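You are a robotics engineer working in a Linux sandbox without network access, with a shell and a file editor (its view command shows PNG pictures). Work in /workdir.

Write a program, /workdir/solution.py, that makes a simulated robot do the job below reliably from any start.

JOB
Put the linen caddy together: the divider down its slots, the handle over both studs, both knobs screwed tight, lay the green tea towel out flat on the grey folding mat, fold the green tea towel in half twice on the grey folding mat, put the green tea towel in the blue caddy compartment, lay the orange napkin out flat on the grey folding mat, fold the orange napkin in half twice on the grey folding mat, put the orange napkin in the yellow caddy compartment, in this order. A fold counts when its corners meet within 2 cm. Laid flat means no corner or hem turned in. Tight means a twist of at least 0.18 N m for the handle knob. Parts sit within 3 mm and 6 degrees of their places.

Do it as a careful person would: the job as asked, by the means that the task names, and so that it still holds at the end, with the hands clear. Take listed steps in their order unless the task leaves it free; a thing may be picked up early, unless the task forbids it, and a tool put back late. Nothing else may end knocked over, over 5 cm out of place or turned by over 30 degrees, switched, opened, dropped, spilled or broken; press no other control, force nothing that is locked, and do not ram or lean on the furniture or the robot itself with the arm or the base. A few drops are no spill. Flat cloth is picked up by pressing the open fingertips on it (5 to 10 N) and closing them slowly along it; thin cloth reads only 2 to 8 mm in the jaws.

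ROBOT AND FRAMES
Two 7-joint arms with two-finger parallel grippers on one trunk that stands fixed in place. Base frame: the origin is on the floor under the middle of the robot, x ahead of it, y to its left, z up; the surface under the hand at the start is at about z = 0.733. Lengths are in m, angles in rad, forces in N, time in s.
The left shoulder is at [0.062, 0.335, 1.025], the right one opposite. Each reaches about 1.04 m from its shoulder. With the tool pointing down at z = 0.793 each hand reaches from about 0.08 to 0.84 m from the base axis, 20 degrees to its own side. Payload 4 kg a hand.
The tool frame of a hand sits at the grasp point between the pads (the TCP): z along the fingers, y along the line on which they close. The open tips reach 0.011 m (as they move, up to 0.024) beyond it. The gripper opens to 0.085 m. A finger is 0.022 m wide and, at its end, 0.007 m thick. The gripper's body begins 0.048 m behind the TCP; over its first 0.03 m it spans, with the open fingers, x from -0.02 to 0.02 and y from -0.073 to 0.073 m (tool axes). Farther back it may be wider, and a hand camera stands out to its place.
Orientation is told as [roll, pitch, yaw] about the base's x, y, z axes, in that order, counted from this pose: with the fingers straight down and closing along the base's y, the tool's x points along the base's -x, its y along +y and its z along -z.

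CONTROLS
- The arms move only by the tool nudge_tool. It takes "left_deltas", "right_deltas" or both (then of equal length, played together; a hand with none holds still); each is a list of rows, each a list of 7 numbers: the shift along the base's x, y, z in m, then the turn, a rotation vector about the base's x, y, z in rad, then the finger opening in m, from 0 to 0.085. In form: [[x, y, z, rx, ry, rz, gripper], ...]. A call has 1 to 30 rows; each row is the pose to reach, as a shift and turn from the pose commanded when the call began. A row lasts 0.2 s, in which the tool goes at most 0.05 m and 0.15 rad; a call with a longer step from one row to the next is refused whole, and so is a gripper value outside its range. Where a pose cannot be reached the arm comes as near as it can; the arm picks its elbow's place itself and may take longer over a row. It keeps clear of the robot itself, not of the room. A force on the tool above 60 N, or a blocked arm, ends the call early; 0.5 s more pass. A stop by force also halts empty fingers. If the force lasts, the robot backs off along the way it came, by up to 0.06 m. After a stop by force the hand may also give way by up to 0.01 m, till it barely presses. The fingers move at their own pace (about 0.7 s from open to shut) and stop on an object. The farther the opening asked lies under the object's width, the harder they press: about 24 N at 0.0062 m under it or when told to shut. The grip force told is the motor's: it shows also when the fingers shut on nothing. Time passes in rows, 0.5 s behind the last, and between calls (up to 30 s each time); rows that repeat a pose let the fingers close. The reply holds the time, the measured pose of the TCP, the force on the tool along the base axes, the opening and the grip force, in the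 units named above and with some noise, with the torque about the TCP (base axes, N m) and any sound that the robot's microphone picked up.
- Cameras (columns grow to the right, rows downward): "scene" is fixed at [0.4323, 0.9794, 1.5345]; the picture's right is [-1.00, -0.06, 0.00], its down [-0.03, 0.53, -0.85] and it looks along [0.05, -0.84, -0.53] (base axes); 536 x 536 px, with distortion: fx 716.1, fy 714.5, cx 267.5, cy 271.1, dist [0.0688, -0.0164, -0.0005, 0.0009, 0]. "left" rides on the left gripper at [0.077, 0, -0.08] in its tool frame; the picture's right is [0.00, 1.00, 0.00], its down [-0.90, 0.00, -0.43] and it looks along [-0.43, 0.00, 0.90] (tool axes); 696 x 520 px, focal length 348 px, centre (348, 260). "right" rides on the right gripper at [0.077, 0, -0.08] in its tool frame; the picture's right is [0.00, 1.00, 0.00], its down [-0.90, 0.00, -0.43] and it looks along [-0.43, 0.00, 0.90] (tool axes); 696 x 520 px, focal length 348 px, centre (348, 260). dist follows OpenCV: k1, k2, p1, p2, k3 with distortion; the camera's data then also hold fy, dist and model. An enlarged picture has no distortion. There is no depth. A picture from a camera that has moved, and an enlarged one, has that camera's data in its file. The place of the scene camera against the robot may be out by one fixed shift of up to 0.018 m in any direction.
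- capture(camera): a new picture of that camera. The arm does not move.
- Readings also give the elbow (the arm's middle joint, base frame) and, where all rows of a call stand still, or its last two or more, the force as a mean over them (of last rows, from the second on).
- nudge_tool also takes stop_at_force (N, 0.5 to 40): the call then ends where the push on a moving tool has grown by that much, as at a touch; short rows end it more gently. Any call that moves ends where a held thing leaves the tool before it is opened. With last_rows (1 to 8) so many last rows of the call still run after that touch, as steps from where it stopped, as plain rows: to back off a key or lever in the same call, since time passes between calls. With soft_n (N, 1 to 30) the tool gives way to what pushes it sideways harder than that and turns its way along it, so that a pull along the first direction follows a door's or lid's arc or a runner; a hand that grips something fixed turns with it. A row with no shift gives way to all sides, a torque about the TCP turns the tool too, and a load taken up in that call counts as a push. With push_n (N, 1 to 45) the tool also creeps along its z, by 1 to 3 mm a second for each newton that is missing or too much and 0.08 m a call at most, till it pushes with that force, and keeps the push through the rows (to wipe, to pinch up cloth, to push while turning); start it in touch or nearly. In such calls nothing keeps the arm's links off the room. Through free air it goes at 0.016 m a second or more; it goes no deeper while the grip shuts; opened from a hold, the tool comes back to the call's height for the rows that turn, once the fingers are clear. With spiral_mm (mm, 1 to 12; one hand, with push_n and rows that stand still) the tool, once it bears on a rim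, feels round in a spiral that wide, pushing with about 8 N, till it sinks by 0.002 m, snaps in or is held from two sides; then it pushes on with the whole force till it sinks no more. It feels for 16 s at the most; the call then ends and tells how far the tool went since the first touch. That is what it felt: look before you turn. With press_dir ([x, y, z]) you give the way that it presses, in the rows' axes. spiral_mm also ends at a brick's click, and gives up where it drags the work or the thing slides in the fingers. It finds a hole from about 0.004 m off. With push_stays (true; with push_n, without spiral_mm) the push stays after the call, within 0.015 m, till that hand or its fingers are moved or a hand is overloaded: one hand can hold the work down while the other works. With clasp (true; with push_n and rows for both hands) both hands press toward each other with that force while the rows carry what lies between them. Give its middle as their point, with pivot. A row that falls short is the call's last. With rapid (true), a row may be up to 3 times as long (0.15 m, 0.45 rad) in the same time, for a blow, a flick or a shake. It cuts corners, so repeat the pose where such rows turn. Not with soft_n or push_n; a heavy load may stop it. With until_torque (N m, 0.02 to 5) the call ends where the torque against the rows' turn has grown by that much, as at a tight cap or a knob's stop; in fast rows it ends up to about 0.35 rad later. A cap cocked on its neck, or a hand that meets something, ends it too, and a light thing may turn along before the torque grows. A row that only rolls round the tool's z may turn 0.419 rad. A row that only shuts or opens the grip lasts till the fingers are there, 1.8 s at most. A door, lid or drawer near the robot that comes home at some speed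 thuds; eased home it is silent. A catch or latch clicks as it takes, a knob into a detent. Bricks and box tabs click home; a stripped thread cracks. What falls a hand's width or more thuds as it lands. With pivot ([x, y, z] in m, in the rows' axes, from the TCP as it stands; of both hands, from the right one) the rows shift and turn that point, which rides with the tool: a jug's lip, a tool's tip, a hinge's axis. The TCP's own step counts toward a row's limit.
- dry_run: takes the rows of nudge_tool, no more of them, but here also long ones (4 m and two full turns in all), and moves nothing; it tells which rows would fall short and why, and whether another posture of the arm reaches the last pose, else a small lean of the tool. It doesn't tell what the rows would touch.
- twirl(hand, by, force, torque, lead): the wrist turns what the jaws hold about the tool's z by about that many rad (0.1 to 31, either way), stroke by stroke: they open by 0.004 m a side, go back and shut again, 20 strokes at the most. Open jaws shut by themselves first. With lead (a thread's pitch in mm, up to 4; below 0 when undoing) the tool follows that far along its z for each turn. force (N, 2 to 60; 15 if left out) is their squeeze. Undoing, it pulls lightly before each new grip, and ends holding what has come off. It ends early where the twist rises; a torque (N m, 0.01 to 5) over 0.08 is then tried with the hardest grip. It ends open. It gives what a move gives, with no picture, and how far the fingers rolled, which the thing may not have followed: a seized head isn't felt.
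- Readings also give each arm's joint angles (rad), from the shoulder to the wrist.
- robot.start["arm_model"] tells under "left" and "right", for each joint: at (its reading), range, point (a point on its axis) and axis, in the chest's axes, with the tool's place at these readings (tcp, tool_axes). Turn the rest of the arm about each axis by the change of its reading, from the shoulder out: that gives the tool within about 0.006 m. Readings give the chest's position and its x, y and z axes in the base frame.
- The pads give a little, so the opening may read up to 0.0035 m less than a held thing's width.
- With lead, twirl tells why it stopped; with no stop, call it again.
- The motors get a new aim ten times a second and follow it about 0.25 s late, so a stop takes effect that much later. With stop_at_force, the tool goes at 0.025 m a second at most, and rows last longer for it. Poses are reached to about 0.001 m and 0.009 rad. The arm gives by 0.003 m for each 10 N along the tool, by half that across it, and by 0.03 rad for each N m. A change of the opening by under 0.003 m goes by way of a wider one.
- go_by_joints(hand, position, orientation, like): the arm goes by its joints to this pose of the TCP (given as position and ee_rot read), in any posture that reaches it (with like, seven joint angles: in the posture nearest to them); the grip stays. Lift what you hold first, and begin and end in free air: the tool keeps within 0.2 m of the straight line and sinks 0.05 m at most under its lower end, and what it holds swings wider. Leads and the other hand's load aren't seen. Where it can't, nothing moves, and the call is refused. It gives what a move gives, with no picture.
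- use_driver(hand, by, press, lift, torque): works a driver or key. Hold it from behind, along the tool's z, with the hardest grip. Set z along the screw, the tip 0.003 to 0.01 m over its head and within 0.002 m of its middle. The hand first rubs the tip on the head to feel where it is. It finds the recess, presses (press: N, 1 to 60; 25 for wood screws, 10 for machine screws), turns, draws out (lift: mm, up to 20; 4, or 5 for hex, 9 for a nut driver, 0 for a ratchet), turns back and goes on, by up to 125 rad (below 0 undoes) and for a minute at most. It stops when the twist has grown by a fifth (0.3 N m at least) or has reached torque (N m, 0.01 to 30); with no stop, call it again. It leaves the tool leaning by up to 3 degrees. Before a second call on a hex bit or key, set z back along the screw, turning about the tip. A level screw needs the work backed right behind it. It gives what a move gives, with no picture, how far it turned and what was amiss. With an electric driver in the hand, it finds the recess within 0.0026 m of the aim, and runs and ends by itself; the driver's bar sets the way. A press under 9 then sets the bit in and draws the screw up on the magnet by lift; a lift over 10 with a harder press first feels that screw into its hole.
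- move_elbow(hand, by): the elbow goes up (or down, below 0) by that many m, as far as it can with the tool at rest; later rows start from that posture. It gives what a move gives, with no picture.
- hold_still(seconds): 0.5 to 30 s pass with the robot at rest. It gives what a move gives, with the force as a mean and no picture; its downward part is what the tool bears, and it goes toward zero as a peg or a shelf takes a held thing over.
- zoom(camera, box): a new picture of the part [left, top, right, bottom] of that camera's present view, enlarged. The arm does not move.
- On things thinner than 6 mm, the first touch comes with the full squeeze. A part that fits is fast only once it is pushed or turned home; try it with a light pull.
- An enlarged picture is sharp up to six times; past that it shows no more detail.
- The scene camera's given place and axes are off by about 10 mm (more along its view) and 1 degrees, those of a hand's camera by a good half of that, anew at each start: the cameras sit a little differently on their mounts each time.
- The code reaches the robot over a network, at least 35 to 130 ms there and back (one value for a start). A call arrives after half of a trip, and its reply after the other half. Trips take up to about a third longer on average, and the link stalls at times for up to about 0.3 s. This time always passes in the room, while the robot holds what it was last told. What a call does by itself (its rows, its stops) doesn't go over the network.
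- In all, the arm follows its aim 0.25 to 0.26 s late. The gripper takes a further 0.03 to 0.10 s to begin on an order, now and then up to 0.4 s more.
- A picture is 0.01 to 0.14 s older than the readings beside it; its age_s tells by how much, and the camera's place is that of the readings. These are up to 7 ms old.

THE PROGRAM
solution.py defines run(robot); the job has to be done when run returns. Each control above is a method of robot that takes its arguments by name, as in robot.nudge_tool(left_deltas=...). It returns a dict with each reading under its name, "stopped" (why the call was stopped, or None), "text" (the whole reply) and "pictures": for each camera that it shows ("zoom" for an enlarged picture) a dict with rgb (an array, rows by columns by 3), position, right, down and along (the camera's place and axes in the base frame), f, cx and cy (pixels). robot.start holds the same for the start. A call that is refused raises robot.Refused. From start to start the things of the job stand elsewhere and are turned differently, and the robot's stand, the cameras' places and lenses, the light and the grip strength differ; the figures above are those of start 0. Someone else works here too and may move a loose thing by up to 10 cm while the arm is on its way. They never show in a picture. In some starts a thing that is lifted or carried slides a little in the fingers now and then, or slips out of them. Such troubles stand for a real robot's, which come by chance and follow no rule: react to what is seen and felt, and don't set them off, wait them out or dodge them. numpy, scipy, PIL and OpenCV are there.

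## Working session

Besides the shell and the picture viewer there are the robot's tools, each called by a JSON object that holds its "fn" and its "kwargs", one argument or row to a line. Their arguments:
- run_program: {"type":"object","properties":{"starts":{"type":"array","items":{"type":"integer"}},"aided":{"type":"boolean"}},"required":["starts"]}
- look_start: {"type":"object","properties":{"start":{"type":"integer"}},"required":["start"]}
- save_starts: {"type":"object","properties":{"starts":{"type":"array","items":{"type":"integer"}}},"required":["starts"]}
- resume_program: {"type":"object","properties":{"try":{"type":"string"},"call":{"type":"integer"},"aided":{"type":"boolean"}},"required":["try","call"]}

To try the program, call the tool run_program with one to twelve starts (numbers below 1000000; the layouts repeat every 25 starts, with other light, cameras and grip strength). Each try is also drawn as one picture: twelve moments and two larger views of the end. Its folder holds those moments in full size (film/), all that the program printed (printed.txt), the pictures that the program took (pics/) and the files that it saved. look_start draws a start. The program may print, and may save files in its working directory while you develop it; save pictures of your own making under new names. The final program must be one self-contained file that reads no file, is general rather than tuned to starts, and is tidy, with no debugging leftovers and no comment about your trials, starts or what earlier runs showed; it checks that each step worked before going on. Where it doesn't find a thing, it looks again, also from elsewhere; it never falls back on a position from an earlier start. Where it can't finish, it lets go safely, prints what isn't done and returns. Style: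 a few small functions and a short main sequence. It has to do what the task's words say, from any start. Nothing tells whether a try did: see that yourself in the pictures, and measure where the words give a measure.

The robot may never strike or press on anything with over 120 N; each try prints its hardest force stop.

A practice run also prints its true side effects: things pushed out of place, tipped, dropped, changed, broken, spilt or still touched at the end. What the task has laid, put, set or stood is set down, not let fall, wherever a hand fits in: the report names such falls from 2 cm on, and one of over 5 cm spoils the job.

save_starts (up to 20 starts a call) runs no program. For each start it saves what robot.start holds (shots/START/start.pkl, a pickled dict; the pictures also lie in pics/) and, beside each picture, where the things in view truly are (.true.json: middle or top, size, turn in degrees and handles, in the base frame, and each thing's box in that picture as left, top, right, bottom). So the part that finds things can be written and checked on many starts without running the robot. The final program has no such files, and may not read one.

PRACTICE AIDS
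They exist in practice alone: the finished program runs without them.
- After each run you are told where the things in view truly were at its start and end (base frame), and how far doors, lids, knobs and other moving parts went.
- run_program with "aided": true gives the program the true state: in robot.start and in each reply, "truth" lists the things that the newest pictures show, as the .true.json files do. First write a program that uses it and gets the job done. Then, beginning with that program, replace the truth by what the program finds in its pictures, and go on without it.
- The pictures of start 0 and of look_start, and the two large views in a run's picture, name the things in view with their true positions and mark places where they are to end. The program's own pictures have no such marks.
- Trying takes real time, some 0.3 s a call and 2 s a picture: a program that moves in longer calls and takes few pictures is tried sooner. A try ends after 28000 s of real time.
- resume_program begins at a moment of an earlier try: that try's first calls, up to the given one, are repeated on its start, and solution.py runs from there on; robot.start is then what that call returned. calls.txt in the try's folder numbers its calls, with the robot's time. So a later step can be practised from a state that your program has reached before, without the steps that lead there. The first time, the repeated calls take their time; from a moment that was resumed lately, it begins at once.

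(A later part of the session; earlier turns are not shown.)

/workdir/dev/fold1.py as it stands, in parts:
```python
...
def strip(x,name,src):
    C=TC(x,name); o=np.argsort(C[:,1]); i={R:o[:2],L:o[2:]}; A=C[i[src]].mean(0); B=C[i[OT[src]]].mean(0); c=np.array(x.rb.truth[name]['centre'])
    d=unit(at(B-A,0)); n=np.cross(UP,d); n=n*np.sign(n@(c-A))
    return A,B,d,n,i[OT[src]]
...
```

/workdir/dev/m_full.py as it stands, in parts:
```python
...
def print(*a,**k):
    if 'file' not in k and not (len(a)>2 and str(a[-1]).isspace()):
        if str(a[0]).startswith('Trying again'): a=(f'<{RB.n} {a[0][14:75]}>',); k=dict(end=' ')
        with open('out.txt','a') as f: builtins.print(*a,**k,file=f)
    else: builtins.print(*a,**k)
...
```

{"fn": "run_program", "kwargs": {
  "starts": [200,201,202,203,204,205,206,207,208,209,210,211]
}}

```text
start 200: the program ran to its end; ended at 4141 s after 1825 calls; force stops 0; side effects: none; picture: runs/125_start200/film.png
truly, at the start (base frame, m): caddy divider middle [0.62, -0.285, 0.761], turned -97.0 degrees; caddy handle middle [0.44, -0.12, 0.741], turned 177.0 degrees; handle knob middle [0.746, -0.273, 0.744], turned -176.0 degrees; handle knob middle [0.509, -0.249, 0.744], turned 71.0 degrees; green tea towel middle [0.402, 0.168, 0.746], its own corners [[0.377, 0.258, 0.731], [0.34, 0.184, 0.733], [0.513, 0.074, 0.731], [0.547, 0.148, 0.732]], 29% lying open; grey folding mat top [0.55, -0.185, 0.733], turned -90.0 degrees; blue caddy compartment top [0.428, -0.545, 0.736], turned -90.0 degrees; orange napkin middle [0.663, 0.146, 0.747], its own corners [[0.707, 0.174, 0.731], [0.751, 0.106, 0.731], [0.601, 0.043, 0.731], [0.611, 0.263, 0.731]], 33% lying open; yellow caddy compartment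 top [0.671, -0.545, 0.736], turned -90.0 degrees; fountain tower middle [0.49, 0.378, 0.797], turned -90.0 degrees; linen caddy middle [0.54, -0.545, 0.805], turned -90.0 degrees; fountain auger middle [0.585, 0.397, 0.819], turned -90.0 degrees; peg stand middle [0.585, 0.397, 0.741], turned -90.0 degrees; small tier middle [0.375, 0.393, 0.743], turned -90.0 degrees
truly, at the end (base frame, m): caddy divider middle [0.563, -0.543, 0.764], turned -89.0 degrees; caddy handle middle [0.562, -0.544, 0.858], turned 91.0 degrees; handle knob middle [0.56, -0.426, 0.877], turned -137.0 degrees; handle knob middle [0.565, -0.66, 0.877], turned 108.0 degrees; green tea towel middle [0.424, -0.571, 0.74], its own corners [[0.321, -0.506, 0.739], [0.324, -0.507, 0.744], [0.324, -0.506, 0.746], [0.32, -0.512, 0.737]], 26% lying open; grey folding mat top [0.55, -0.185, 0.733], turned -90.0 degrees; blue caddy compartment top [0.431, -0.546, 0.736], turned -89.0 degrees; orange napkin middle [0.698, -0.574, 0.742], its own corners [[0.621, -0.507, 0.737], [0.624, -0.503, 0.737], [0.624, -0.503, 0.738], [0.624, -0.505, 0.74]], 23% lying open; yellow caddy compartment top [0.674, -0.541, 0.736], turned -89.0 degrees; linen caddy middle [0.543, -0.544, 0.805], turned -89.0 degrees; fountain tower middle [0.49, 0.378, 0.797], turned -90.0 degrees; medium tier middle [0.475, 0.483, 0.743], turned -90.0 degrees; fountain auger middle [0.585, 0.397, 0.819], turned -90.0 degrees; auger cap middle [0.58, 0.498, 0.742], turned -90.0 degrees; peg stand middle [0.585, 0.397, 0.741], turned -90.0 degrees
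Trying again: a move was cut short (stopped in row 12 (left hand): the held thing left the tool; the commanded pose is now the measured one).
Trying again: a move was cut short (stopped in row 4 (right hand): the held thing left the tool; the commanded pose is now the measured one).
Trying again: a move was cut short (stopped in row 6 (right hand): the held thing left the tool; the commanded pose is now the measured one).
Trying again: a move was cut short (stopped in row 12 (right hand): the held thing left the tool; the commanded pose is now the measured one).
The caddy is put together, with the tea towel and the napkin folded in it.

start 201: the program ran to its end; ended at 2300 s after 966 calls; force stops 0; side effects: none; picture: runs/125_start201/film.png
truly, at the start (base frame, m): caddy divider middle [0.493, -0.099, 0.761], turned -91.0 degrees; caddy handle middle [0.757, -0.306, 0.741], turned -20.0 degrees; handle knob middle [0.567, -0.368, 0.744], turned -116.0 degrees; handle knob middle [0.688, -0.186, 0.744], turned 131.0 degrees; green tea towel middle [0.49, 0.17, 0.748], its own corners [[0.483, 0.249, 0.731], [0.437, 0.199, 0.742], [0.561, 0.04, 0.734], [0.613, 0.138, 0.731]], 28% lying open; grey folding mat top [0.65, -0.185, 0.733], turned -90.0 degrees; blue caddy compartment top [0.529, -0.545, 0.736], turned -90.0 degrees; orange napkin middle [0.811, 0.152, 0.746], its own corners [[0.842, 0.184, 0.731], [0.9, 0.121, 0.731], [0.824, 0.076, 0.731], [0.718, 0.269, 0.731]], 35% lying open; yellow caddy compartment top [0.772, -0.545, 0.736], turned -90.0 degrees; fountain tower middle [0.59, 0.378, 0.797], turned -90.0 degrees; fountain auger middle [0.685, 0.398, 0.819], turned -90.0 degrees; small tier middle [0.475, 0.393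, 0.743], turned -90.0 degrees; peg stand middle [0.685, 0.398, 0.741], turned -90.0 degrees; medium tier middle [0.575, 0.483, 0.743], turned -90.0 degrees; linen caddy middle [0.64, -0.545, 0.805], turned -90.0 degrees; fountain crown middle [0.45, 0.498, 0.742], turned -90.0 degrees
truly, at the end (base frame, m): caddy divider middle [0.658, -0.542, 0.764], turned -90.0 degrees; caddy handle middle [0.659, -0.541, 0.858], turned -90.0 degrees; handle knob middle [0.658, -0.425, 0.877], turned -79.0 degrees; green tea towel middle [0.518, -0.566, 0.74], its own corners [[0.416, -0.502, 0.739], [0.413, -0.511, 0.739], [0.413, -0.51, 0.737], [0.413, -0.508, 0.74]], 26% lying open; grey folding mat top [0.65, -0.185, 0.733], turned -90.0 degrees; blue caddy compartment top [0.527, -0.542, 0.736], turned -90.0 degrees; orange napkin middle [0.791, -0.565, 0.739], its own corners [[0.716, -0.494, 0.739], [0.716, -0.495, 0.738], [0.719, -0.496, 0.737], [0.715, -0.493, 0.746]], 26% lying open; yellow caddy compartment top [0.77, -0.542, 0.736], turned -90.0 degrees; linen caddy middle [0.638, -0.542, 0.805], turned -90.0 degrees; fountain crown middle [0.45, 0.498, 0.742], turned -90.0 degrees; small tier middle [0.475, 0.393, 0.743], turned -90.0 degrees; fountain tower middle [0.59, 0.378, 0.797], turned -90.0 degrees; tier spacer middle [0.44, 0.593, 0.738], turned -90.0 degrees; medium tier middle [0.575, 0.483, 0.743], turned -90.0 degrees; tier spacer middle [0.44, 0.673, 0.738], turned -90.0 degrees
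Trying again: the pinch took no cloth.
Trying again: a move was cut short (stopped in row 10 (left hand): the held thing left the tool; the commanded pose is now the measured one).
Trying again: a move was cut short (stopped in row 11 (left hand): the held thing left the tool; the commanded pose is now the measured one).
Trying again: the pinch took no cloth.
The caddy is put together, with the tea towel and the napkin folded in it.

start 202: the program ran to its end; ended at 2324 s after 928 calls; force stops 0; side effects: none; picture: runs/125_start202/film.png
truly, at the start (base frame, m): caddy divider middle [0.679, -0.308, 0.761], turned 57.0 degrees; caddy handle middle [0.465, -0.231, 0.741], turned -172.0 degrees; handle knob middle [0.453, -0.333, 0.744], turned 157.0 degrees; handle knob middle [0.592, -0.119, 0.744], turned 13.0 degrees; green tea towel middle [0.382, 0.197, 0.746], its own corners [[0.362, 0.276, 0.731], [0.37, 0.191, 0.731], [0.481, 0.104, 0.731], [0.528, 0.169, 0.732]], 28% lying open; grey folding mat top [0.55, -0.185, 0.733], turned -90.0 degrees; blue caddy compartment top [0.429, -0.545, 0.736], turned -90.0 degrees; orange napkin middle [0.668, 0.143, 0.747], its own corners [[0.712, 0.17, 0.73], [0.757, 0.099, 0.731], [0.667, 0.044, 0.731], [0.588, 0.252, 0.731]], 27% lying open; yellow caddy compartment top [0.672, -0.545, 0.736], turned -90.0 degrees; linen caddy middle [0.54, -0.545, 0.805], turned -90.0 degrees; fountain tower middle [0.49, 0.378, 0.797], turned -90.0 degrees; fountain auger middle [0.585, 0.398, 0.819], turned -90.0 degrees
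truly, at the end (base frame, m): caddy divider middle [0.557, -0.543, 0.764], turned 90.0 degrees; caddy handle middle [0.558, -0.543, 0.858], turned -89.0 degrees; handle knob middle [0.557, -0.426, 0.877], turned -163.0 degrees; handle knob middle [0.558, -0.66, 0.877], turned 52.0 degrees; green tea towel middle [0.423, -0.573, 0.74], its own corners [[0.322, -0.505, 0.749], [0.321, -0.515, 0.739], [0.321, -0.514, 0.741], [0.322, -0.505, 0.747]], 26% lying open; grey folding mat top [0.55, -0.185, 0.733], turned -90.0 degrees; blue caddy compartment top [0.426, -0.544, 0.736], turned -90.0 degrees; orange napkin middle [0.688, -0.563, 0.739], its own corners [[0.612, -0.493, 0.737], [0.612, -0.493, 0.747], [0.613, -0.492, 0.742], [0.61, -0.49, 0.738]], 26% lying open; yellow caddy compartment top [0.669, -0.543, 0.736], turned -90.0 degrees; linen caddy middle [0.538, -0.543, 0.805], turned -90.0 degrees
Trying again: the corners of the orange napkin do not meet.
Trying again: the corners of the orange napkin do not meet.
The caddy is put together, with the tea towel and the napkin folded in it.

start 203: the program ran to its end; ended at 2877 s after 1216 calls; force stops 0; side effects: none; picture: runs/125_start203/film.png
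truly, at the start (base frame, m): caddy divider middle [0.616, -0.199, 0.761], turned 92.0 degrees; caddy handle middle [0.417, -0.148, 0.741], turned -90.0 degrees; handle knob middle [0.462, -0.345, 0.744], turned -47.0 degrees; handle knob middle [0.624, -0.361, 0.744], turned -37.0 degrees; green tea towel middle [0.408, 0.165, 0.746], its own corners [[0.402, 0.256, 0.731], [0.363, 0.202, 0.735], [0.502, 0.066, 0.731], [0.533, 0.121, 0.732]], 28% lying open; grey folding mat top [0.55, -0.185, 0.733], turned -90.0 degrees; blue caddy compartment top [0.429, -0.545, 0.736], turned -90.0 degrees; orange napkin middle [0.716, 0.169, 0.75], its own corners [[0.747, 0.2, 0.73], [0.798, 0.142, 0.758], [0.791, 0.128, 0.751], [0.62, 0.226, 0.731]], 23% lying open; yellow caddy compartment top [0.672, -0.545, 0.736], turned -90.0 degrees; linen caddy middle [0.54, -0.545, 0.805], turned -90.0 degrees; fountain tower middle [0.49, 0.378, 0.797], turned -90.0 degrees; fountain auger middle [0.585, 0.398, 0.819], turned -90.0 degrees; small tier middle [0.375, 0.393, 0.743], turned -90.0 degrees; peg stand middle [0.585, 0.398, 0.741], turned -90.0 degrees
truly, at the end (base frame, m): caddy divider middle [0.56, -0.54, 0.764], turned 90.0 degrees; caddy handle middle [0.559, -0.542, 0.858], turned -90.0 degrees; handle knob middle [0.56, -0.658, 0.877], turned -8.0 degrees; handle knob middle [0.56, -0.424, 0.877], turned -89.0 degrees; green tea towel middle [0.415, -0.564, 0.741], its own corners [[0.315, -0.502, 0.737], [0.313, -0.503, 0.744], [0.312, -0.498, 0.742], [0.312, -0.506, 0.737]], 25% lying open; grey folding mat top [0.55, -0.185, 0.733], turned -90.0 degrees; blue caddy compartment top [0.428, -0.541, 0.736], turned -90.0 degrees; orange napkin middle [0.701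, -0.568, 0.743], its own corners [[0.614, -0.514, 0.737], [0.612, -0.528, 0.737], [0.619, -0.52, 0.742], [0.619, -0.517, 0.743]], 23% lying open; yellow caddy compartment top [0.671, -0.541, 0.736], turned -90.0 degrees; linen caddy middle [0.54, -0.541, 0.805], turned -90.0 degrees; fountain tower middle [0.49, 0.378, 0.797], turned -90.0 degrees; fountain crown middle [0.35, 0.498, 0.742], turned -90.0 degrees; small tier middle [0.375, 0.393, 0.743], turned -90.0 degrees; medium tier middle [0.475, 0.483, 0.743], turned -90.0 degrees; fountain auger middle [0.585, 0.398, 0.819], turned -90.0 degrees; tier spacer middle [0.34, 0.593, 0.738], turned -90.0 degrees
Trying again: a move was cut short (stopped in row 18 (left hand): the held thing left the tool; the commanded pose is now the measured one).
Trying again: a move was cut short (stopped in row 4 (left hand): the held thing left the tool; the commanded pose is now the measured one).
Trying again: the pinch took no cloth.
Trying again: a move was cut short (stopped in row 19 (right hand): the held thing left the tool; the commanded pose is now the measured one).
The caddy is put together, with the tea towel and the napkin folded in it.

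start 204: the program ran to its end; ended at 2235 s after 915 calls; force stops 0; side effects: none; picture: runs/125_start204/film.png
truly, at the start (base frame, m): caddy divider middle [0.607, -0.256, 0.761], turned 86.0 degrees; caddy handle middle [0.525, -0.199, 0.741], turned -83.0 degrees; handle knob middle [0.325, -0.331, 0.744], turned -94.0 degrees; handle knob middle [0.415, -0.331, 0.744], turned 4.0 degrees; green tea towel middle [0.407, 0.102, 0.747], its own corners [[0.407, 0.204, 0.731], [0.355, 0.132, 0.732], [0.487, -0.01, 0.734], [0.545, 0.071, 0.732]], 29% lying open; grey folding mat top [0.55, -0.185, 0.733], turned -90.0 degrees; blue caddy compartment top [0.429, -0.545, 0.736], turned -90.0 degrees; orange napkin middle [0.68, 0.177, 0.747], its own corners [[0.723, 0.195, 0.731], [0.762, 0.117, 0.742], [0.734, 0.135, 0.746], [0.599, 0.295, 0.731]], 30% lying open; yellow caddy compartment top [0.672, -0.545, 0.736], turned -90.0 degrees; linen caddy middle [0.54, -0.545, 0.805], turned -90.0 degrees; fountain tower middle [0.49, 0.378, 0.797], turned -90.0 degrees; fountain auger middle [0.585, 0.398, 0.819], turned -90.0 degrees; peg stand middle [0.585, 0.398, 0.741], turned -90.0 degrees; small tier middle [0.375, 0.393, 0.743], turned -90.0 degrees
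truly, at the end (base frame, m): caddy divider middle [0.561, -0.544, 0.764], turned 90.0 degrees; caddy handle middle [0.561, -0.545, 0.858], turned -90.0 degrees; handle knob middle [0.561, -0.428, 0.877], turned -62.0 degrees; handle knob middle [0.56, -0.662, 0.877], turned 42.0 degrees; green tea towel middle [0.425, -0.567, 0.74], its own corners [[0.321, -0.506, 0.737], [0.325, -0.504, 0.745], [0.324, -0.5, 0.74], [0.321, -0.506, 0.739]], 26% lying open; grey folding mat top [0.55, -0.185, 0.733], turned -90.0 degrees; blue caddy compartment top [0.429, -0.545, 0.736], turned -90.0 degrees; orange napkin middle [0.694, -0.571, 0.74], its own corners [[0.622, -0.499, 0.737], [0.623, -0.502, 0.737], [0.618, -0.498, 0.743], [0.629, -0.496, 0.739]], 25% lying open; yellow caddy compartment top [0.672, -0.546, 0.736], turned -90.0 degrees; linen caddy middle [0.541, -0.545, 0.805], turned -90.0 degrees; fountain tower middle [0.49, 0.378, 0.797], turned -90.0 degrees; fountain auger middle [0.585, 0.398, 0.819], turned -90.0 degrees; peg stand middle [0.585, 0.398, 0.741], turned -90.0 degrees
Trying again: a move was cut short (stopped in row 4 (right hand): the held thing left the tool; the commanded pose is now the measured one).
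Trying again: the orange napkin did not stay neatly folded.
Trying again: the pinch took no cloth.
The caddy is put together, with the tea towel and the napkin folded in it.

start 205: the program ran to its end; ended at 1870 s after 736 calls; force stops 0; side effects: none; picture: runs/125_start205/film.png
truly, at the start (base frame, m): caddy divider middle [0.449, -0.08, 0.761], turned 27.0 degrees; caddy handle middle [0.47, -0.251, 0.741], turned 169.0 degrees; handle knob middle [0.662, -0.28, 0.744], turned 158.0 degrees; handle knob middle [0.444, -0.179, 0.744], turned 81.0 degrees; green tea towel middle [0.416, 0.168, 0.745], its own corners [[0.386, 0.25, 0.731], [0.356, 0.184, 0.732], [0.512, 0.089, 0.731], [0.561, 0.181, 0.732]], 31% lying open; grey folding mat top [0.55, -0.185, 0.733], turned -90.0 degrees; blue caddy compartment top [0.429, -0.545, 0.736], turned -90.0 degrees; orange napkin middle [0.651, 0.185, 0.747], its own corners [[0.693, 0.212, 0.731], [0.738, 0.15, 0.741], [0.661, 0.105, 0.731], [0.58, 0.3, 0.731]], 27% lying open; yellow caddy compartment top [0.672, -0.545, 0.736], turned -90.0 degrees; fountain tower middle [0.49, 0.378, 0.797], turned -90.0 degrees; fountain auger middle [0.585, 0.398, 0.819], turned -90.0 degrees; linen caddy middle [0.54, -0.545, 0.805], turned -90.0 degrees; peg stand middle [0.585, 0.398, 0.741], turned -90.0 degrees
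truly, at the end (base frame, m): caddy divider middle [0.564, -0.554, 0.764], turned 91.0 degrees; caddy handle middle [0.565, -0.554, 0.858], turned 91.0 degrees; handle knob middle [0.562, -0.436, 0.877], turned -162.0 degrees; handle knob middle [0.567, -0.67, 0.877], turned 123.0 degrees; green tea towel middle [0.427, -0.579, 0.74], its own corners [[0.33, -0.514, 0.746], [0.324, -0.518, 0.738], [0.322, -0.516, 0.74], [0.331, -0.51, 0.74]], 25% lying open; grey folding mat top [0.55, -0.185, 0.733], turned -90.0 degrees; blue caddy compartment top [0.433, -0.556, 0.736], turned -89.0 degrees; orange napkin middle [0.698, -0.583, 0.739], its own corners [[0.622, -0.519, 0.737], [0.618, -0.511, 0.742], [0.623, -0.508, 0.739], [0.618, -0.516, 0.738]], 26% lying open; yellow caddy compartment top [0.676, -0.551, 0.736], turned -89.0 degrees; linen caddy middle [0.545, -0.554, 0.805], turned -89.0 degrees; fountain tower middle [0.49, 0.378, 0.797], turned -90.0 degrees; fountain crown middle [0.35, 0.498, 0.742], turned -90.0 degrees; small tier middle [0.375, 0.393, 0.743], turned -90.0 degrees; medium tier middle [0.475, 0.483, 0.743], turned -90.0 degrees; fountain auger middle [0.585, 0.398, 0.819], turned -90.0 degrees; tier spacer middle [0.34, 0.593, 0.738], turned -90.0 degrees
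Trying again: a move was cut short (stopped in row 3 (right hand): the held thing left the tool; the commanded pose is now the measured one).
The caddy is put together, with the tea towel and the napkin folded in it.

start 206: the program ran to its end; ended at 2332 s after 953 calls; force stops 0; side effects: none; picture: runs/125_start206/film.png
truly, at the start (base frame, m): caddy divider middle [0.769, -0.275, 0.761], turned -43.0 degrees; caddy handle middle [0.668, -0.131, 0.741], turned -6.0 degrees; handle knob middle [0.518, -0.296, 0.744], turned 41.0 degrees; handle knob middle [0.634, -0.26, 0.744], turned 119.0 degrees; green tea towel middle [0.492, 0.18, 0.747], its own corners [[0.475, 0.269, 0.731], [0.44, 0.197, 0.732], [0.589, 0.089, 0.731], [0.626, 0.186, 0.732]], 28% lying open; grey folding mat top [0.65, -0.185, 0.733], turned -90.0 degrees; blue caddy compartment top [0.529, -0.545, 0.736], turned -90.0 degrees; orange napkin middle [0.76, 0.183, 0.749], its own corners [[0.788, 0.201, 0.73], [0.819, 0.133, 0.734], [0.832, 0.182, 0.75], [0.663, 0.271, 0.731]], 24% lying open; yellow caddy compartment top [0.772, -0.545, 0.736], turned -90.0 degrees; fountain tower middle [0.59, 0.378, 0.797], turned -90.0 degrees; fountain auger middle [0.685, 0.398, 0.819], turned -90.0 degrees; small tier middle [0.475, 0.393, 0.743], turned -90.0 degrees; peg stand middle [0.685, 0.398, 0.741], turned -90.0 degrees
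truly, at the end (base frame, m): caddy divider middle [0.66, -0.542, 0.764], turned -91.0 degrees; caddy handle middle [0.661, -0.542, 0.858], turned -91.0 degrees; handle knob middle [0.662, -0.424, 0.877], turned 75.0 degrees; handle knob middle [0.659, -0.658, 0.877], turned 144.0 degrees; green tea towel middle [0.515, -0.563, 0.741], its own corners [[0.409, -0.506, 0.75], [0.413, -0.508, 0.738], [0.41, -0.502, 0.74], [0.408, -0.505, 0.741]], 25% lying open; grey folding mat top [0.65, -0.185, 0.733], turned -90.0 degrees; blue caddy compartment top [0.529, -0.54, 0.736], turned -91.0 degrees; orange napkin middle [0.798, -0.567, 0.741], its own corners [[0.721, -0.505, 0.741], [0.713, -0.506, 0.738], [0.717, -0.507, 0.737], [0.718, -0.503, 0.745]], 24% lying open; yellow caddy compartment top [0.772, -0.543, 0.736], turned -91.0 degrees; linen caddy middle [0.641, -0.541, 0.805], turned -91.0 degrees; fountain crown middle [0.45, 0.498, 0.742], turned -90.0 degrees; small tier middle [0.475, 0.393, 0.743], turned -90.0 degrees; fountain tower middle [0.59, 0.378, 0.797], turned -90.0 degrees; tier spacer middle [0.44, 0.593, 0.738], turned -90.0 degrees; medium tier middle [0.575, 0.483, 0.743], turned -90.0 degrees; tier spacer middle [0.44, 0.673, 0.738], turned -90.0 degrees
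Trying again: a move was cut short (stopped in row 8 (right hand): the held thing left the tool; the commanded pose is now the measured one).
Trying again: the divider had fallen.
Trying again: a move was cut short (stopped in row 9 (right hand): the held thing left the tool; the commanded pose is now the measured one).
Trying again: a move was cut short (stopped in row 10 (left hand): the held thing left the tool; the commanded pose is now the measured one).
The caddy is put together, with the tea towel and the napkin folded in it.

start 207: the program ran to its end; ended at 1833 s after 752 calls; force stops 0; side effects: none; picture: runs/125_start207/film.png
truly, at the start (base frame, m): caddy divider middle [0.564, -0.271, 0.761], turned -97.0 degrees; caddy handle middle [0.43, -0.231, 0.741], turned -78.0 degrees; handle knob middle [0.334, -0.358, 0.744], turned -124.0 degrees; handle knob middle [0.668, -0.239, 0.744], turned 10.0 degrees; green tea towel middle [0.318, 0.119, 0.748], its own corners [[0.287, 0.209, 0.731], [0.264, 0.139, 0.733], [0.431, 0.074, 0.731], [0.446, 0.096, 0.734]], 25% lying open; grey folding mat top [0.5, -0.185, 0.733], turned -90.0 degrees; blue caddy compartment top [0.379, -0.545, 0.736], turned -90.0 degrees; orange napkin middle [0.617, 0.185, 0.747], its own corners [[0.651, 0.217, 0.73], [0.685, 0.138, 0.741], [0.636, 0.083, 0.736], [0.532, 0.274, 0.73]], 26% lying open; yellow caddy compartment top [0.622, -0.545, 0.736], turned -90.0 degrees; linen caddy middle [0.49, -0.545, 0.805], turned -90.0 degrees
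truly, at the end (base frame, m): caddy divider middle [0.507, -0.548, 0.764], turned -90.0 degrees; caddy handle middle [0.507, -0.548, 0.858], turned -90.0 degrees; handle knob middle [0.508, -0.43, 0.877], turned -95.0 degrees; handle knob middle [0.507, -0.664, 0.877], turned 51.0 degrees; green tea towel middle [0.369, -0.581, 0.741], its own corners [[0.265, -0.523, 0.737], [0.266, -0.52, 0.749], [0.268, -0.509, 0.74], [0.264, -0.525, 0.739]], 25% lying open; grey folding mat top [0.5, -0.185, 0.733], turned -90.0 degrees; blue caddy compartment top [0.376, -0.547, 0.736], turned -90.0 degrees; orange napkin middle [0.639, -0.568, 0.739], its own corners [[0.566, -0.503, 0.747], [0.571, -0.499, 0.746], [0.555, -0.51, 0.739], [0.552, -0.506, 0.737]], 26% lying open; yellow caddy compartment top [0.619, -0.548, 0.736], turned -90.0 degrees; linen caddy middle [0.487, -0.547, 0.805], turned -90.0 degrees; fountain tower middle [0.44, 0.378, 0.797], turned -90.0 degrees; fountain auger middle [0.535, 0.398, 0.819], turned -90.0 degrees; medium tier middle [0.425, 0.483, 0.743], turned -90.0 degrees; fountain base middle [0.44, 0.633, 0.772], turned -90.0 degrees; auger cap middle [0.53, 0.498, 0.742], turned -90.0 degrees; peg stand middle [0.535, 0.398, 0.741], turned -90.0 degrees
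Trying again: a move was cut short (stopped in row 7 (right hand): the held thing left the tool; the commanded pose is now the measured one).
Trying again: a move was cut short (stopped in row 4 (right hand): the held thing left the tool; the commanded pose is now the measured one).
Trying again: a move was cut short (stopped in row 17 (right hand): the held thing left the tool; the commanded pose is now the measured one).
The caddy is put together, with the tea towel and the napkin folded in it.

start 208: the program ran to its end; ended at 1788 s after 694 calls; force stops 0; side effects: none; picture: runs/125_start208/film.png
truly, at the start (base frame, m): caddy divider middle [0.44, -0.265, 0.761], turned 26.0 degrees; caddy handle middle [0.571, -0.127, 0.741], turned -91.0 degrees; handle knob middle [0.56, -0.363, 0.744], turned -166.0 degrees; handle knob middle [0.359, -0.114, 0.744], turned -97.0 degrees; green tea towel middle [0.392, 0.169, 0.745], its own corners [[0.376, 0.257, 0.731], [0.335, 0.198, 0.734], [0.488, 0.072, 0.731], [0.515, 0.177, 0.731]], 29% lying open; grey folding mat top [0.55, -0.185, 0.733], turned -90.0 degrees; blue caddy compartment top [0.429, -0.545, 0.736], turned -90.0 degrees; orange napkin middle [0.666, 0.177, 0.747], its own corners [[0.698, 0.214, 0.731], [0.749, 0.143, 0.737], [0.736, 0.149, 0.742], [0.559, 0.26, 0.733]], 27% lying open; yellow caddy compartment top [0.672, -0.545, 0.736], turned -90.0 degrees; linen caddy middle [0.54, -0.545, 0.805], turned -90.0 degrees; fountain tower middle [0.49, 0.378, 0.797], turned -90.0 degrees; fountain auger middle [0.585, 0.398, 0.819], turned -90.0 degrees; small tier middle [0.375, 0.393, 0.743], turned -90.0 degrees
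truly, at the end (base frame, m): caddy divider middle [0.555, -0.549, 0.764], turned 89.0 degrees; caddy handle middle [0.555, -0.55, 0.858], turned -91.0 degrees; handle knob middle [0.553, -0.666, 0.877], turned 100.0 degrees; handle knob middle [0.557, -0.432, 0.877], turned -63.0 degrees; green tea towel middle [0.415, -0.579, 0.741], its own corners [[0.315, -0.509, 0.745], [0.317, -0.518, 0.738], [0.317, -0.507, 0.741], [0.316, -0.513, 0.742]], 26% lying open; grey folding mat top [0.55, -0.185, 0.733], turned -90.0 degrees; blue caddy compartment top [0.424, -0.547, 0.736], turned -91.0 degrees; orange napkin middle [0.691, -0.577, 0.74], its own corners [[0.612, -0.511, 0.741], [0.614, -0.514, 0.737], [0.607, -0.512, 0.738], [0.61, -0.51, 0.738]], 25% lying open; yellow caddy compartment top [0.667, -0.551, 0.736], turned -91.0 degrees; linen caddy middle [0.535, -0.549, 0.805], turned -91.0 degrees; fountain tower middle [0.49, 0.378, 0.797], turned -90.0 degrees; fountain crown middle [0.35, 0.498, 0.742], turned -90.0 degrees; small tier middle [0.375, 0.393, 0.743], turned -90.0 degrees; medium tier middle [0.475, 0.483, 0.743], turned -90.0 degrees; fountain auger middle [0.585, 0.398, 0.819], turned -90.0 degrees; fountain base middle [0.49, 0.633, 0.772], turned -90.0 degrees
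Trying again: the fingers met something on the way to the handle.
Trying again: a move was cut short (stopped in row 17 (left hand): the held thing left the tool; the commanded pose is now the measured one).
Trying again: a move was cut short (stopped in row 11 (right hand): the held thing left the tool; the commanded pose is now the measured one).
Trying again: the arm does not get to the cloth.
The caddy is put together, with the tea towel and the napkin folded in it.

start 209: the program ran to its end; ended at 3710 s after 1603 calls; force stops 0; side effects: none; picture: runs/125_start209/film.png
truly, at the start (base frame, m): caddy divider middle [0.718, -0.275, 0.761], turned 72.0 degrees; caddy handle middle [0.589, -0.363, 0.741], turned -67.0 degrees; handle knob middle [0.374, -0.433, 0.744], turned -52.0 degrees; handle knob middle [0.489, -0.448, 0.744], turned -150.0 degrees; green tea towel middle [0.375, 0.083, 0.747], its own corners [[0.39, 0.169, 0.731], [0.328, 0.125, 0.741], [0.415, -0.046, 0.731], [0.496, 0.021, 0.731]], 27% lying open; grey folding mat top [0.55, -0.285, 0.733], turned -90.0 degrees; blue caddy compartment top [0.429, -0.645, 0.736], turned -90.0 degrees; orange napkin middle [0.705, 0.073, 0.749], its own corners [[0.728, 0.104, 0.731], [0.787, 0.076, 0.76], [0.766, 0.039, 0.745], [0.589, 0.104, 0.731]], 27% lying open; yellow caddy compartment top [0.672, -0.645, 0.736], turned -90.0 degrees; fountain tower middle [0.49, 0.278, 0.797], turned -90.0 degrees; small tier middle [0.375, 0.293, 0.743], turned -90.0 degrees; linen caddy middle [0.54, -0.645, 0.805], turned -90.0 degrees; fountain auger middle [0.585, 0.298, 0.819], turned -90.0 degrees; peg stand middle [0.585, 0.298, 0.741], turned -90.0 degrees
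truly, at the end (base frame, m): caddy divider middle [0.56, -0.647, 0.764], turned 90.0 degrees; caddy handle middle [0.56, -0.647, 0.858], turned -90.0 degrees; handle knob middle [0.56, -0.529, 0.877], turned -14.0 degrees; handle knob middle [0.56, -0.763, 0.877], turned -96.0 degrees; green tea towel middle [0.424, -0.671, 0.74], its own corners [[0.321, -0.609, 0.738], [0.326, -0.6, 0.744], [0.323, -0.604, 0.745], [0.32, -0.611, 0.737]], 26% lying open; grey folding mat top [0.55, -0.285, 0.733], turned -90.0 degrees; blue caddy compartment top [0.429, -0.646, 0.736], turned -90.0 degrees; orange napkin middle [0.694, -0.673, 0.741], its own corners [[0.606, -0.615, 0.745], [0.611, -0.617, 0.738], [0.612, -0.614, 0.739], [0.608, -0.616, 0.743]], 24% lying open; yellow caddy compartment top [0.672, -0.646, 0.736], turned -90.0 degrees; linen caddy middle [0.54, -0.646, 0.805], turned -90.0 degrees; small tier middle [0.375, 0.293, 0.743], turned -90.0 degrees
Trying again: the arm does not get to the cloth.
Trying again: a move was cut short (stopped in row 4 (right hand): the held thing left the tool; the commanded pose is now the measured one).
Trying again: the corners of the orange napkin do not meet.
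Trying again: a move was cut short (stopped in row 15 (right hand): the held thing left the tool; the commanded pose is now the measured one).
Trying again: a move was cut short (stopped in row 18 (left hand): the held thing left the tool; the commanded pose is now the measured one).
Trying again: a move was cut short (stopped in row 3 (right hand): the held thing left the tool; the commanded pose is now the measured one).
Trying again: a move was cut short (stopped in row 9 (right hand): the held thing left the tool; the commanded pose is now the measured one).
The caddy is put together, with the tea towel and the napkin folded in it.

start 210: the program ran to its end; ended at 2407 s after 1018 calls; force stops 0; side effects: none; picture: runs/125_start210/film.png
truly, at the start (base frame, m): caddy divider middle [0.669, -0.222, 0.761], turned -98.0 degrees; caddy handle middle [0.351, -0.268, 0.741], turned 26.0 degrees; handle knob middle [0.547, -0.177, 0.744], turned -60.0 degrees; handle knob middle [0.58, -0.323, 0.744], turned 107.0 degrees; green tea towel middle [0.354, 0.13, 0.749], its own corners [[0.335, 0.211, 0.731], [0.299, 0.15, 0.731], [0.44, 0.029, 0.734], [0.48, 0.099, 0.732]], 25% lying open; grey folding mat top [0.5, -0.185, 0.733], turned -90.0 degrees; blue caddy compartment top [0.379, -0.545, 0.736], turned -90.0 degrees; orange napkin middle [0.65, 0.161, 0.745], its own corners [[0.683, 0.185, 0.73], [0.725, 0.114, 0.736], [0.726, 0.14, 0.743], [0.56, 0.262, 0.731]], 28% lying open; yellow caddy compartment top [0.622, -0.545, 0.736], turned -90.0 degrees; linen caddy middle [0.49, -0.545, 0.805], turned -90.0 degrees; fountain tower middle [0.44, 0.378, 0.797], turned -90.0 degrees; fountain auger middle [0.535, 0.398,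 0.819], turned -90.0 degrees; peg stand middle [0.535, 0.398, 0.741], turned -90.0 degrees
truly, at the end (base frame, m): caddy divider middle [0.508, -0.546, 0.764], turned -90.0 degrees; caddy handle middle [0.507, -0.547, 0.858], turned 89.0 degrees; handle knob middle [0.507, -0.663, 0.877], turned -24.0 degrees; handle knob middle [0.508, -0.429, 0.877], turned 118.0 degrees; green tea towel middle [0.374, -0.57, 0.74], its own corners [[0.268, -0.514, 0.737], [0.273, -0.511, 0.752], [0.268, -0.509, 0.743], [0.268, -0.515, 0.739]], 26% lying open; grey folding mat top [0.5, -0.185, 0.733], turned -90.0 degrees; blue caddy compartment top [0.376, -0.546, 0.736], turned -90.0 degrees; orange napkin middle [0.637, -0.568, 0.74], its own corners [[0.559, -0.503, 0.745], [0.561, -0.497, 0.743], [0.561, -0.502, 0.739], [0.56, -0.499, 0.737]], 25% lying open; yellow caddy compartment top [0.619, -0.547, 0.736], turned -90.0 degrees; linen caddy middle [0.488, -0.546, 0.805], turned -90.0 degrees; fountain tower middle [0.44, 0.378, 0.797], turned -90.0 degrees; fountain auger middle [0.535, 0.398, 0.819], turned -90.0 degrees
Trying again: a move was cut short (stopped in row 1 (left hand): the held thing left the tool; the commanded pose is now the measured one).
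Trying again: a move was cut short (stopped in row 14 (left hand): the held thing left the tool; the commanded pose is now the measured one).
The caddy is put together, with the tea towel and the napkin folded in it.

start 211: the program ran to its end; ended at 2182 s after 915 calls; force stops 0; side effects: none; picture: runs/125_start211/film.png
truly, at the start (base frame, m): caddy divider middle [0.327, -0.205, 0.761], turned 87.0 degrees; caddy handle middle [0.584, -0.222, 0.741], turned 6.0 degrees; handle knob middle [0.362, -0.456, 0.744], turned 138.0 degrees; handle knob middle [0.505, -0.376, 0.744], turned 36.0 degrees; green tea towel middle [0.294, 0.027, 0.747], its own corners [[0.287, 0.116, 0.731], [0.251, 0.057, 0.733], [0.389, -0.057, 0.734], [0.313, 0.005, 0.781]], 26% lying open; grey folding mat top [0.5, -0.285, 0.733], turned -90.0 degrees; blue caddy compartment top [0.378, -0.645, 0.736], turned -90.0 degrees; orange napkin middle [0.58, 0.085, 0.746], its own corners [[0.623, 0.095, 0.732], [0.668, 0.046, 0.734], [0.582, -0.029, 0.731], [0.518, 0.2, 0.732]], 31% lying open; yellow caddy compartment top [0.621, -0.645, 0.736], turned -90.0 degrees; linen caddy middle [0.49, -0.645, 0.805], turned -90.0 degrees; fountain tower middle [0.44, 0.278, 0.797], turned -90.0 degrees; fountain auger middle [0.535, 0.297, 0.819], turned -90.0 degrees; small tier middle [0.325, 0.293, 0.743], turned -90.0 degrees
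truly, at the end (base frame, m): caddy divider middle [0.511, -0.647, 0.764], turned 89.0 degrees; caddy handle middle [0.511, -0.646, 0.858], turned 89.0 degrees; handle knob middle [0.513, -0.529, 0.877], turned 164.0 degrees; handle knob middle [0.509, -0.763, 0.877], turned 87.0 degrees; green tea towel middle [0.376, -0.666, 0.74], its own corners [[0.271, -0.611, 0.737], [0.278, -0.613, 0.758], [0.267, -0.611, 0.74], [0.269, -0.611, 0.739]], 25% lying open; grey folding mat top [0.5, -0.285, 0.733], turned -90.0 degrees; blue caddy compartment top [0.379, -0.644, 0.736], turned -91.0 degrees; orange napkin middle [0.641, -0.669, 0.739], its own corners [[0.569, -0.597, 0.741], [0.568, -0.596, 0.74], [0.572, -0.597, 0.745], [0.569, -0.593, 0.742]], 26% lying open; yellow caddy compartment top [0.622, -0.648, 0.736], turned -91.0 degrees; linen caddy middle [0.491, -0.646, 0.805], turned -91.0 degrees; fountain tower middle [0.44, 0.278, 0.797], turned -90.0 degrees; small tier middle [0.325, 0.293, 0.743], turned -90.0 degrees
Trying again: a move was cut short (stopped in row 4 (left hand): the held thing left the tool; the commanded pose is now the measured one).
The caddy is put together, with the tea towel and the napkin folded in it.
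```

```bash
cd /workdir && cp -r src dev/src_125 && ls runs/125_start200 && ls runs/125_start200/pics | wc -l && du -sh runs && df -h /workdir | tail -1
cat > dev/spread.py <<'E'
import sys,re,itertools,numpy as np
def sp(c):
    c=np.array(c); 
    return max(np.linalg.norm(a-b) for a,b in itertools.combinations(c,2))*1000, max(np.linalg.norm((a-b)[:2]) for a,b in itertools.combinations(c,2))*1000
for line in sys.stdin:
    if not line.strip(): continue
    n,rest=line.split(' ',1)
    print(n,'3d %.1f  2d %.1f'%sp(eval(rest)))
E
python dev/spread.py <<'E'
200g [[0.321, -0.506, 0.739], [0.324, -0.507, 0.744], [0.324, -0.506, 0.746], [0.32, -0.512, 0.737]]
200o [[0.621, -0.507, 0.737], [0.624, -0.503, 0.737], [0.624, -0.503, 0.738], [0.624, -0.505, 0.74]]
201g [[0.416, -0.502, 0.739], [0.413, -0.511, 0.739], [0.413, -0.51, 0.737], [0.413, -0.508, 0.74]]
201o [[0.716, -0.494, 0.739], [0.716, -0.495, 0.738], [0.719, -0.496, 0.737], [0.715, -0.493, 0.746]]
202g [[0.322, -0.505, 0.749], [0.321, -0.515, 0.739], [0.321, -0.514, 0.741], [0.322, -0.505, 0.747]]
202o [[0.612, -0.493, 0.737], [0.612, -0.493, 0.747], [0.613, -0.492, 0.742], [0.61, -0.49, 0.738]]
203g [[0.315, -0.502, 0.737], [0.313, -0.503, 0.744], [0.312, -0.498, 0.742], [0.312, -0.506, 0.737]]
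203o [[0.614, -0.514, 0.737], [0.612, -0.528, 0.737], [0.619, -0.52, 0.742], [0.619, -0.517, 0.743]]
204g [[0.321, -0.506, 0.737], [0.325, -0.504, 0.745], [0.324, -0.5, 0.74], [0.321, -0.506, 0.739]]
204o [[0.622, -0.499, 0.737], [0.623, -0.502, 0.737], [0.618, -0.498, 0.743], [0.629, -0.496, 0.739]]
205g [[0.33, -0.514, 0.746], [0.324, -0.518, 0.738], [0.322, -0.516, 0.74], [0.331, -0.51, 0.74]]
205o [[0.622, -0.519, 0.737], [0.618, -0.511, 0.742], [0.623, -0.508, 0.739], [0.618, -0.516, 0.738]]
206g [[0.409, -0.506, 0.75], [0.413, -0.508, 0.738], [0.41, -0.502, 0.74], [0.408, -0.505, 0.741]]
206o [[0.721, -0.505, 0.741], [0.713, -0.506, 0.738], [0.717, -0.507, 0.737], [0.718, -0.503, 0.745]]
207g [[0.265, -0.523, 0.737], [0.266, -0.52, 0.749], [0.268, -0.509, 0.74], [0.264, -0.525, 0.739]]
207o [[0.566, -0.503, 0.747], [0.571, -0.499, 0.746], [0.555, -0.51, 0.739], [0.552, -0.506, 0.737]]
208g [[0.315, -0.509, 0.745], [0.317, -0.518, 0.738], [0.317, -0.507, 0.741], [0.316, -0.513, 0.742]]
208o [[0.612, -0.511, 0.741], [0.614, -0.514, 0.737], [0.607, -0.512, 0.738], [0.61, -0.51, 0.738]]
209g [[0.321, -0.609, 0.738], [0.326, -0.6, 0.744], [0.323, -0.604, 0.745], [0.32, -0.611, 0.737]]
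209o [[0.606, -0.615, 0.745], [0.611, -0.617, 0.738], [0.612, -0.614, 0.739], [0.608, -0.616, 0.743]]
210g [[0.268, -0.514, 0.737], [0.273, -0.511, 0.752], [0.268, -0.509, 0.743], [0.268, -0.515, 0.739]]
210o [[0.559, -0.503, 0.745], [0.561, -0.497, 0.743], [0.561, -0.502, 0.739], [0.56, -0.499, 0.737]]
211g [[0.271, -0.611, 0.737], [0.278, -0.613, 0.758], [0.267, -0.611, 0.74], [0.269, -0.611, 0.739]]
211o [[0.569, -0.597, 0.741], [0.568, -0.596, 0.74], [0.572, -0.597, 0.745], [0.569, -0.593, 0.742]]
E
```

```text
calls.txt
film
film.png
pics
printed.txt
solution.py
554
11G	runs
/dev/vda        252G   12G   70G  15% /
200g 3d 11.5  2d 7.2
200o 3d 5.1  2d 5.0
201g 3d 9.5  2d 9.5
201o 3d 10.3  2d 5.0
202g 3d 14.2  2d 10.0
202o 3d 10.0  2d 3.6
203g 3d 9.4  2d 8.0
203o 3d 14.4  2d 14.1
204g 3d 9.2  2d 6.7
204o 3d 11.9  2d 11.2
205g 3d 10.8  2d 10.8
205o 3d 11.2  2d 11.0
206g 3d 12.8  2d 6.7
206o 3d 9.1  2d 8.1
207g 3d 16.5  2d 16.5
207o 3d 22.2  2d 20.2
208g 3d 11.6  2d 11.0
208o 3d 7.3  2d 7.3
209g 3d 14.4  2d 12.5
209o 3d 8.8  2d 6.1
210g 3d 16.1  2d 6.4
210o 3d 9.0  2d 6.3
211g 3d 22.2  2d 11.2
211o 3d 6.5  2d 5.0
```

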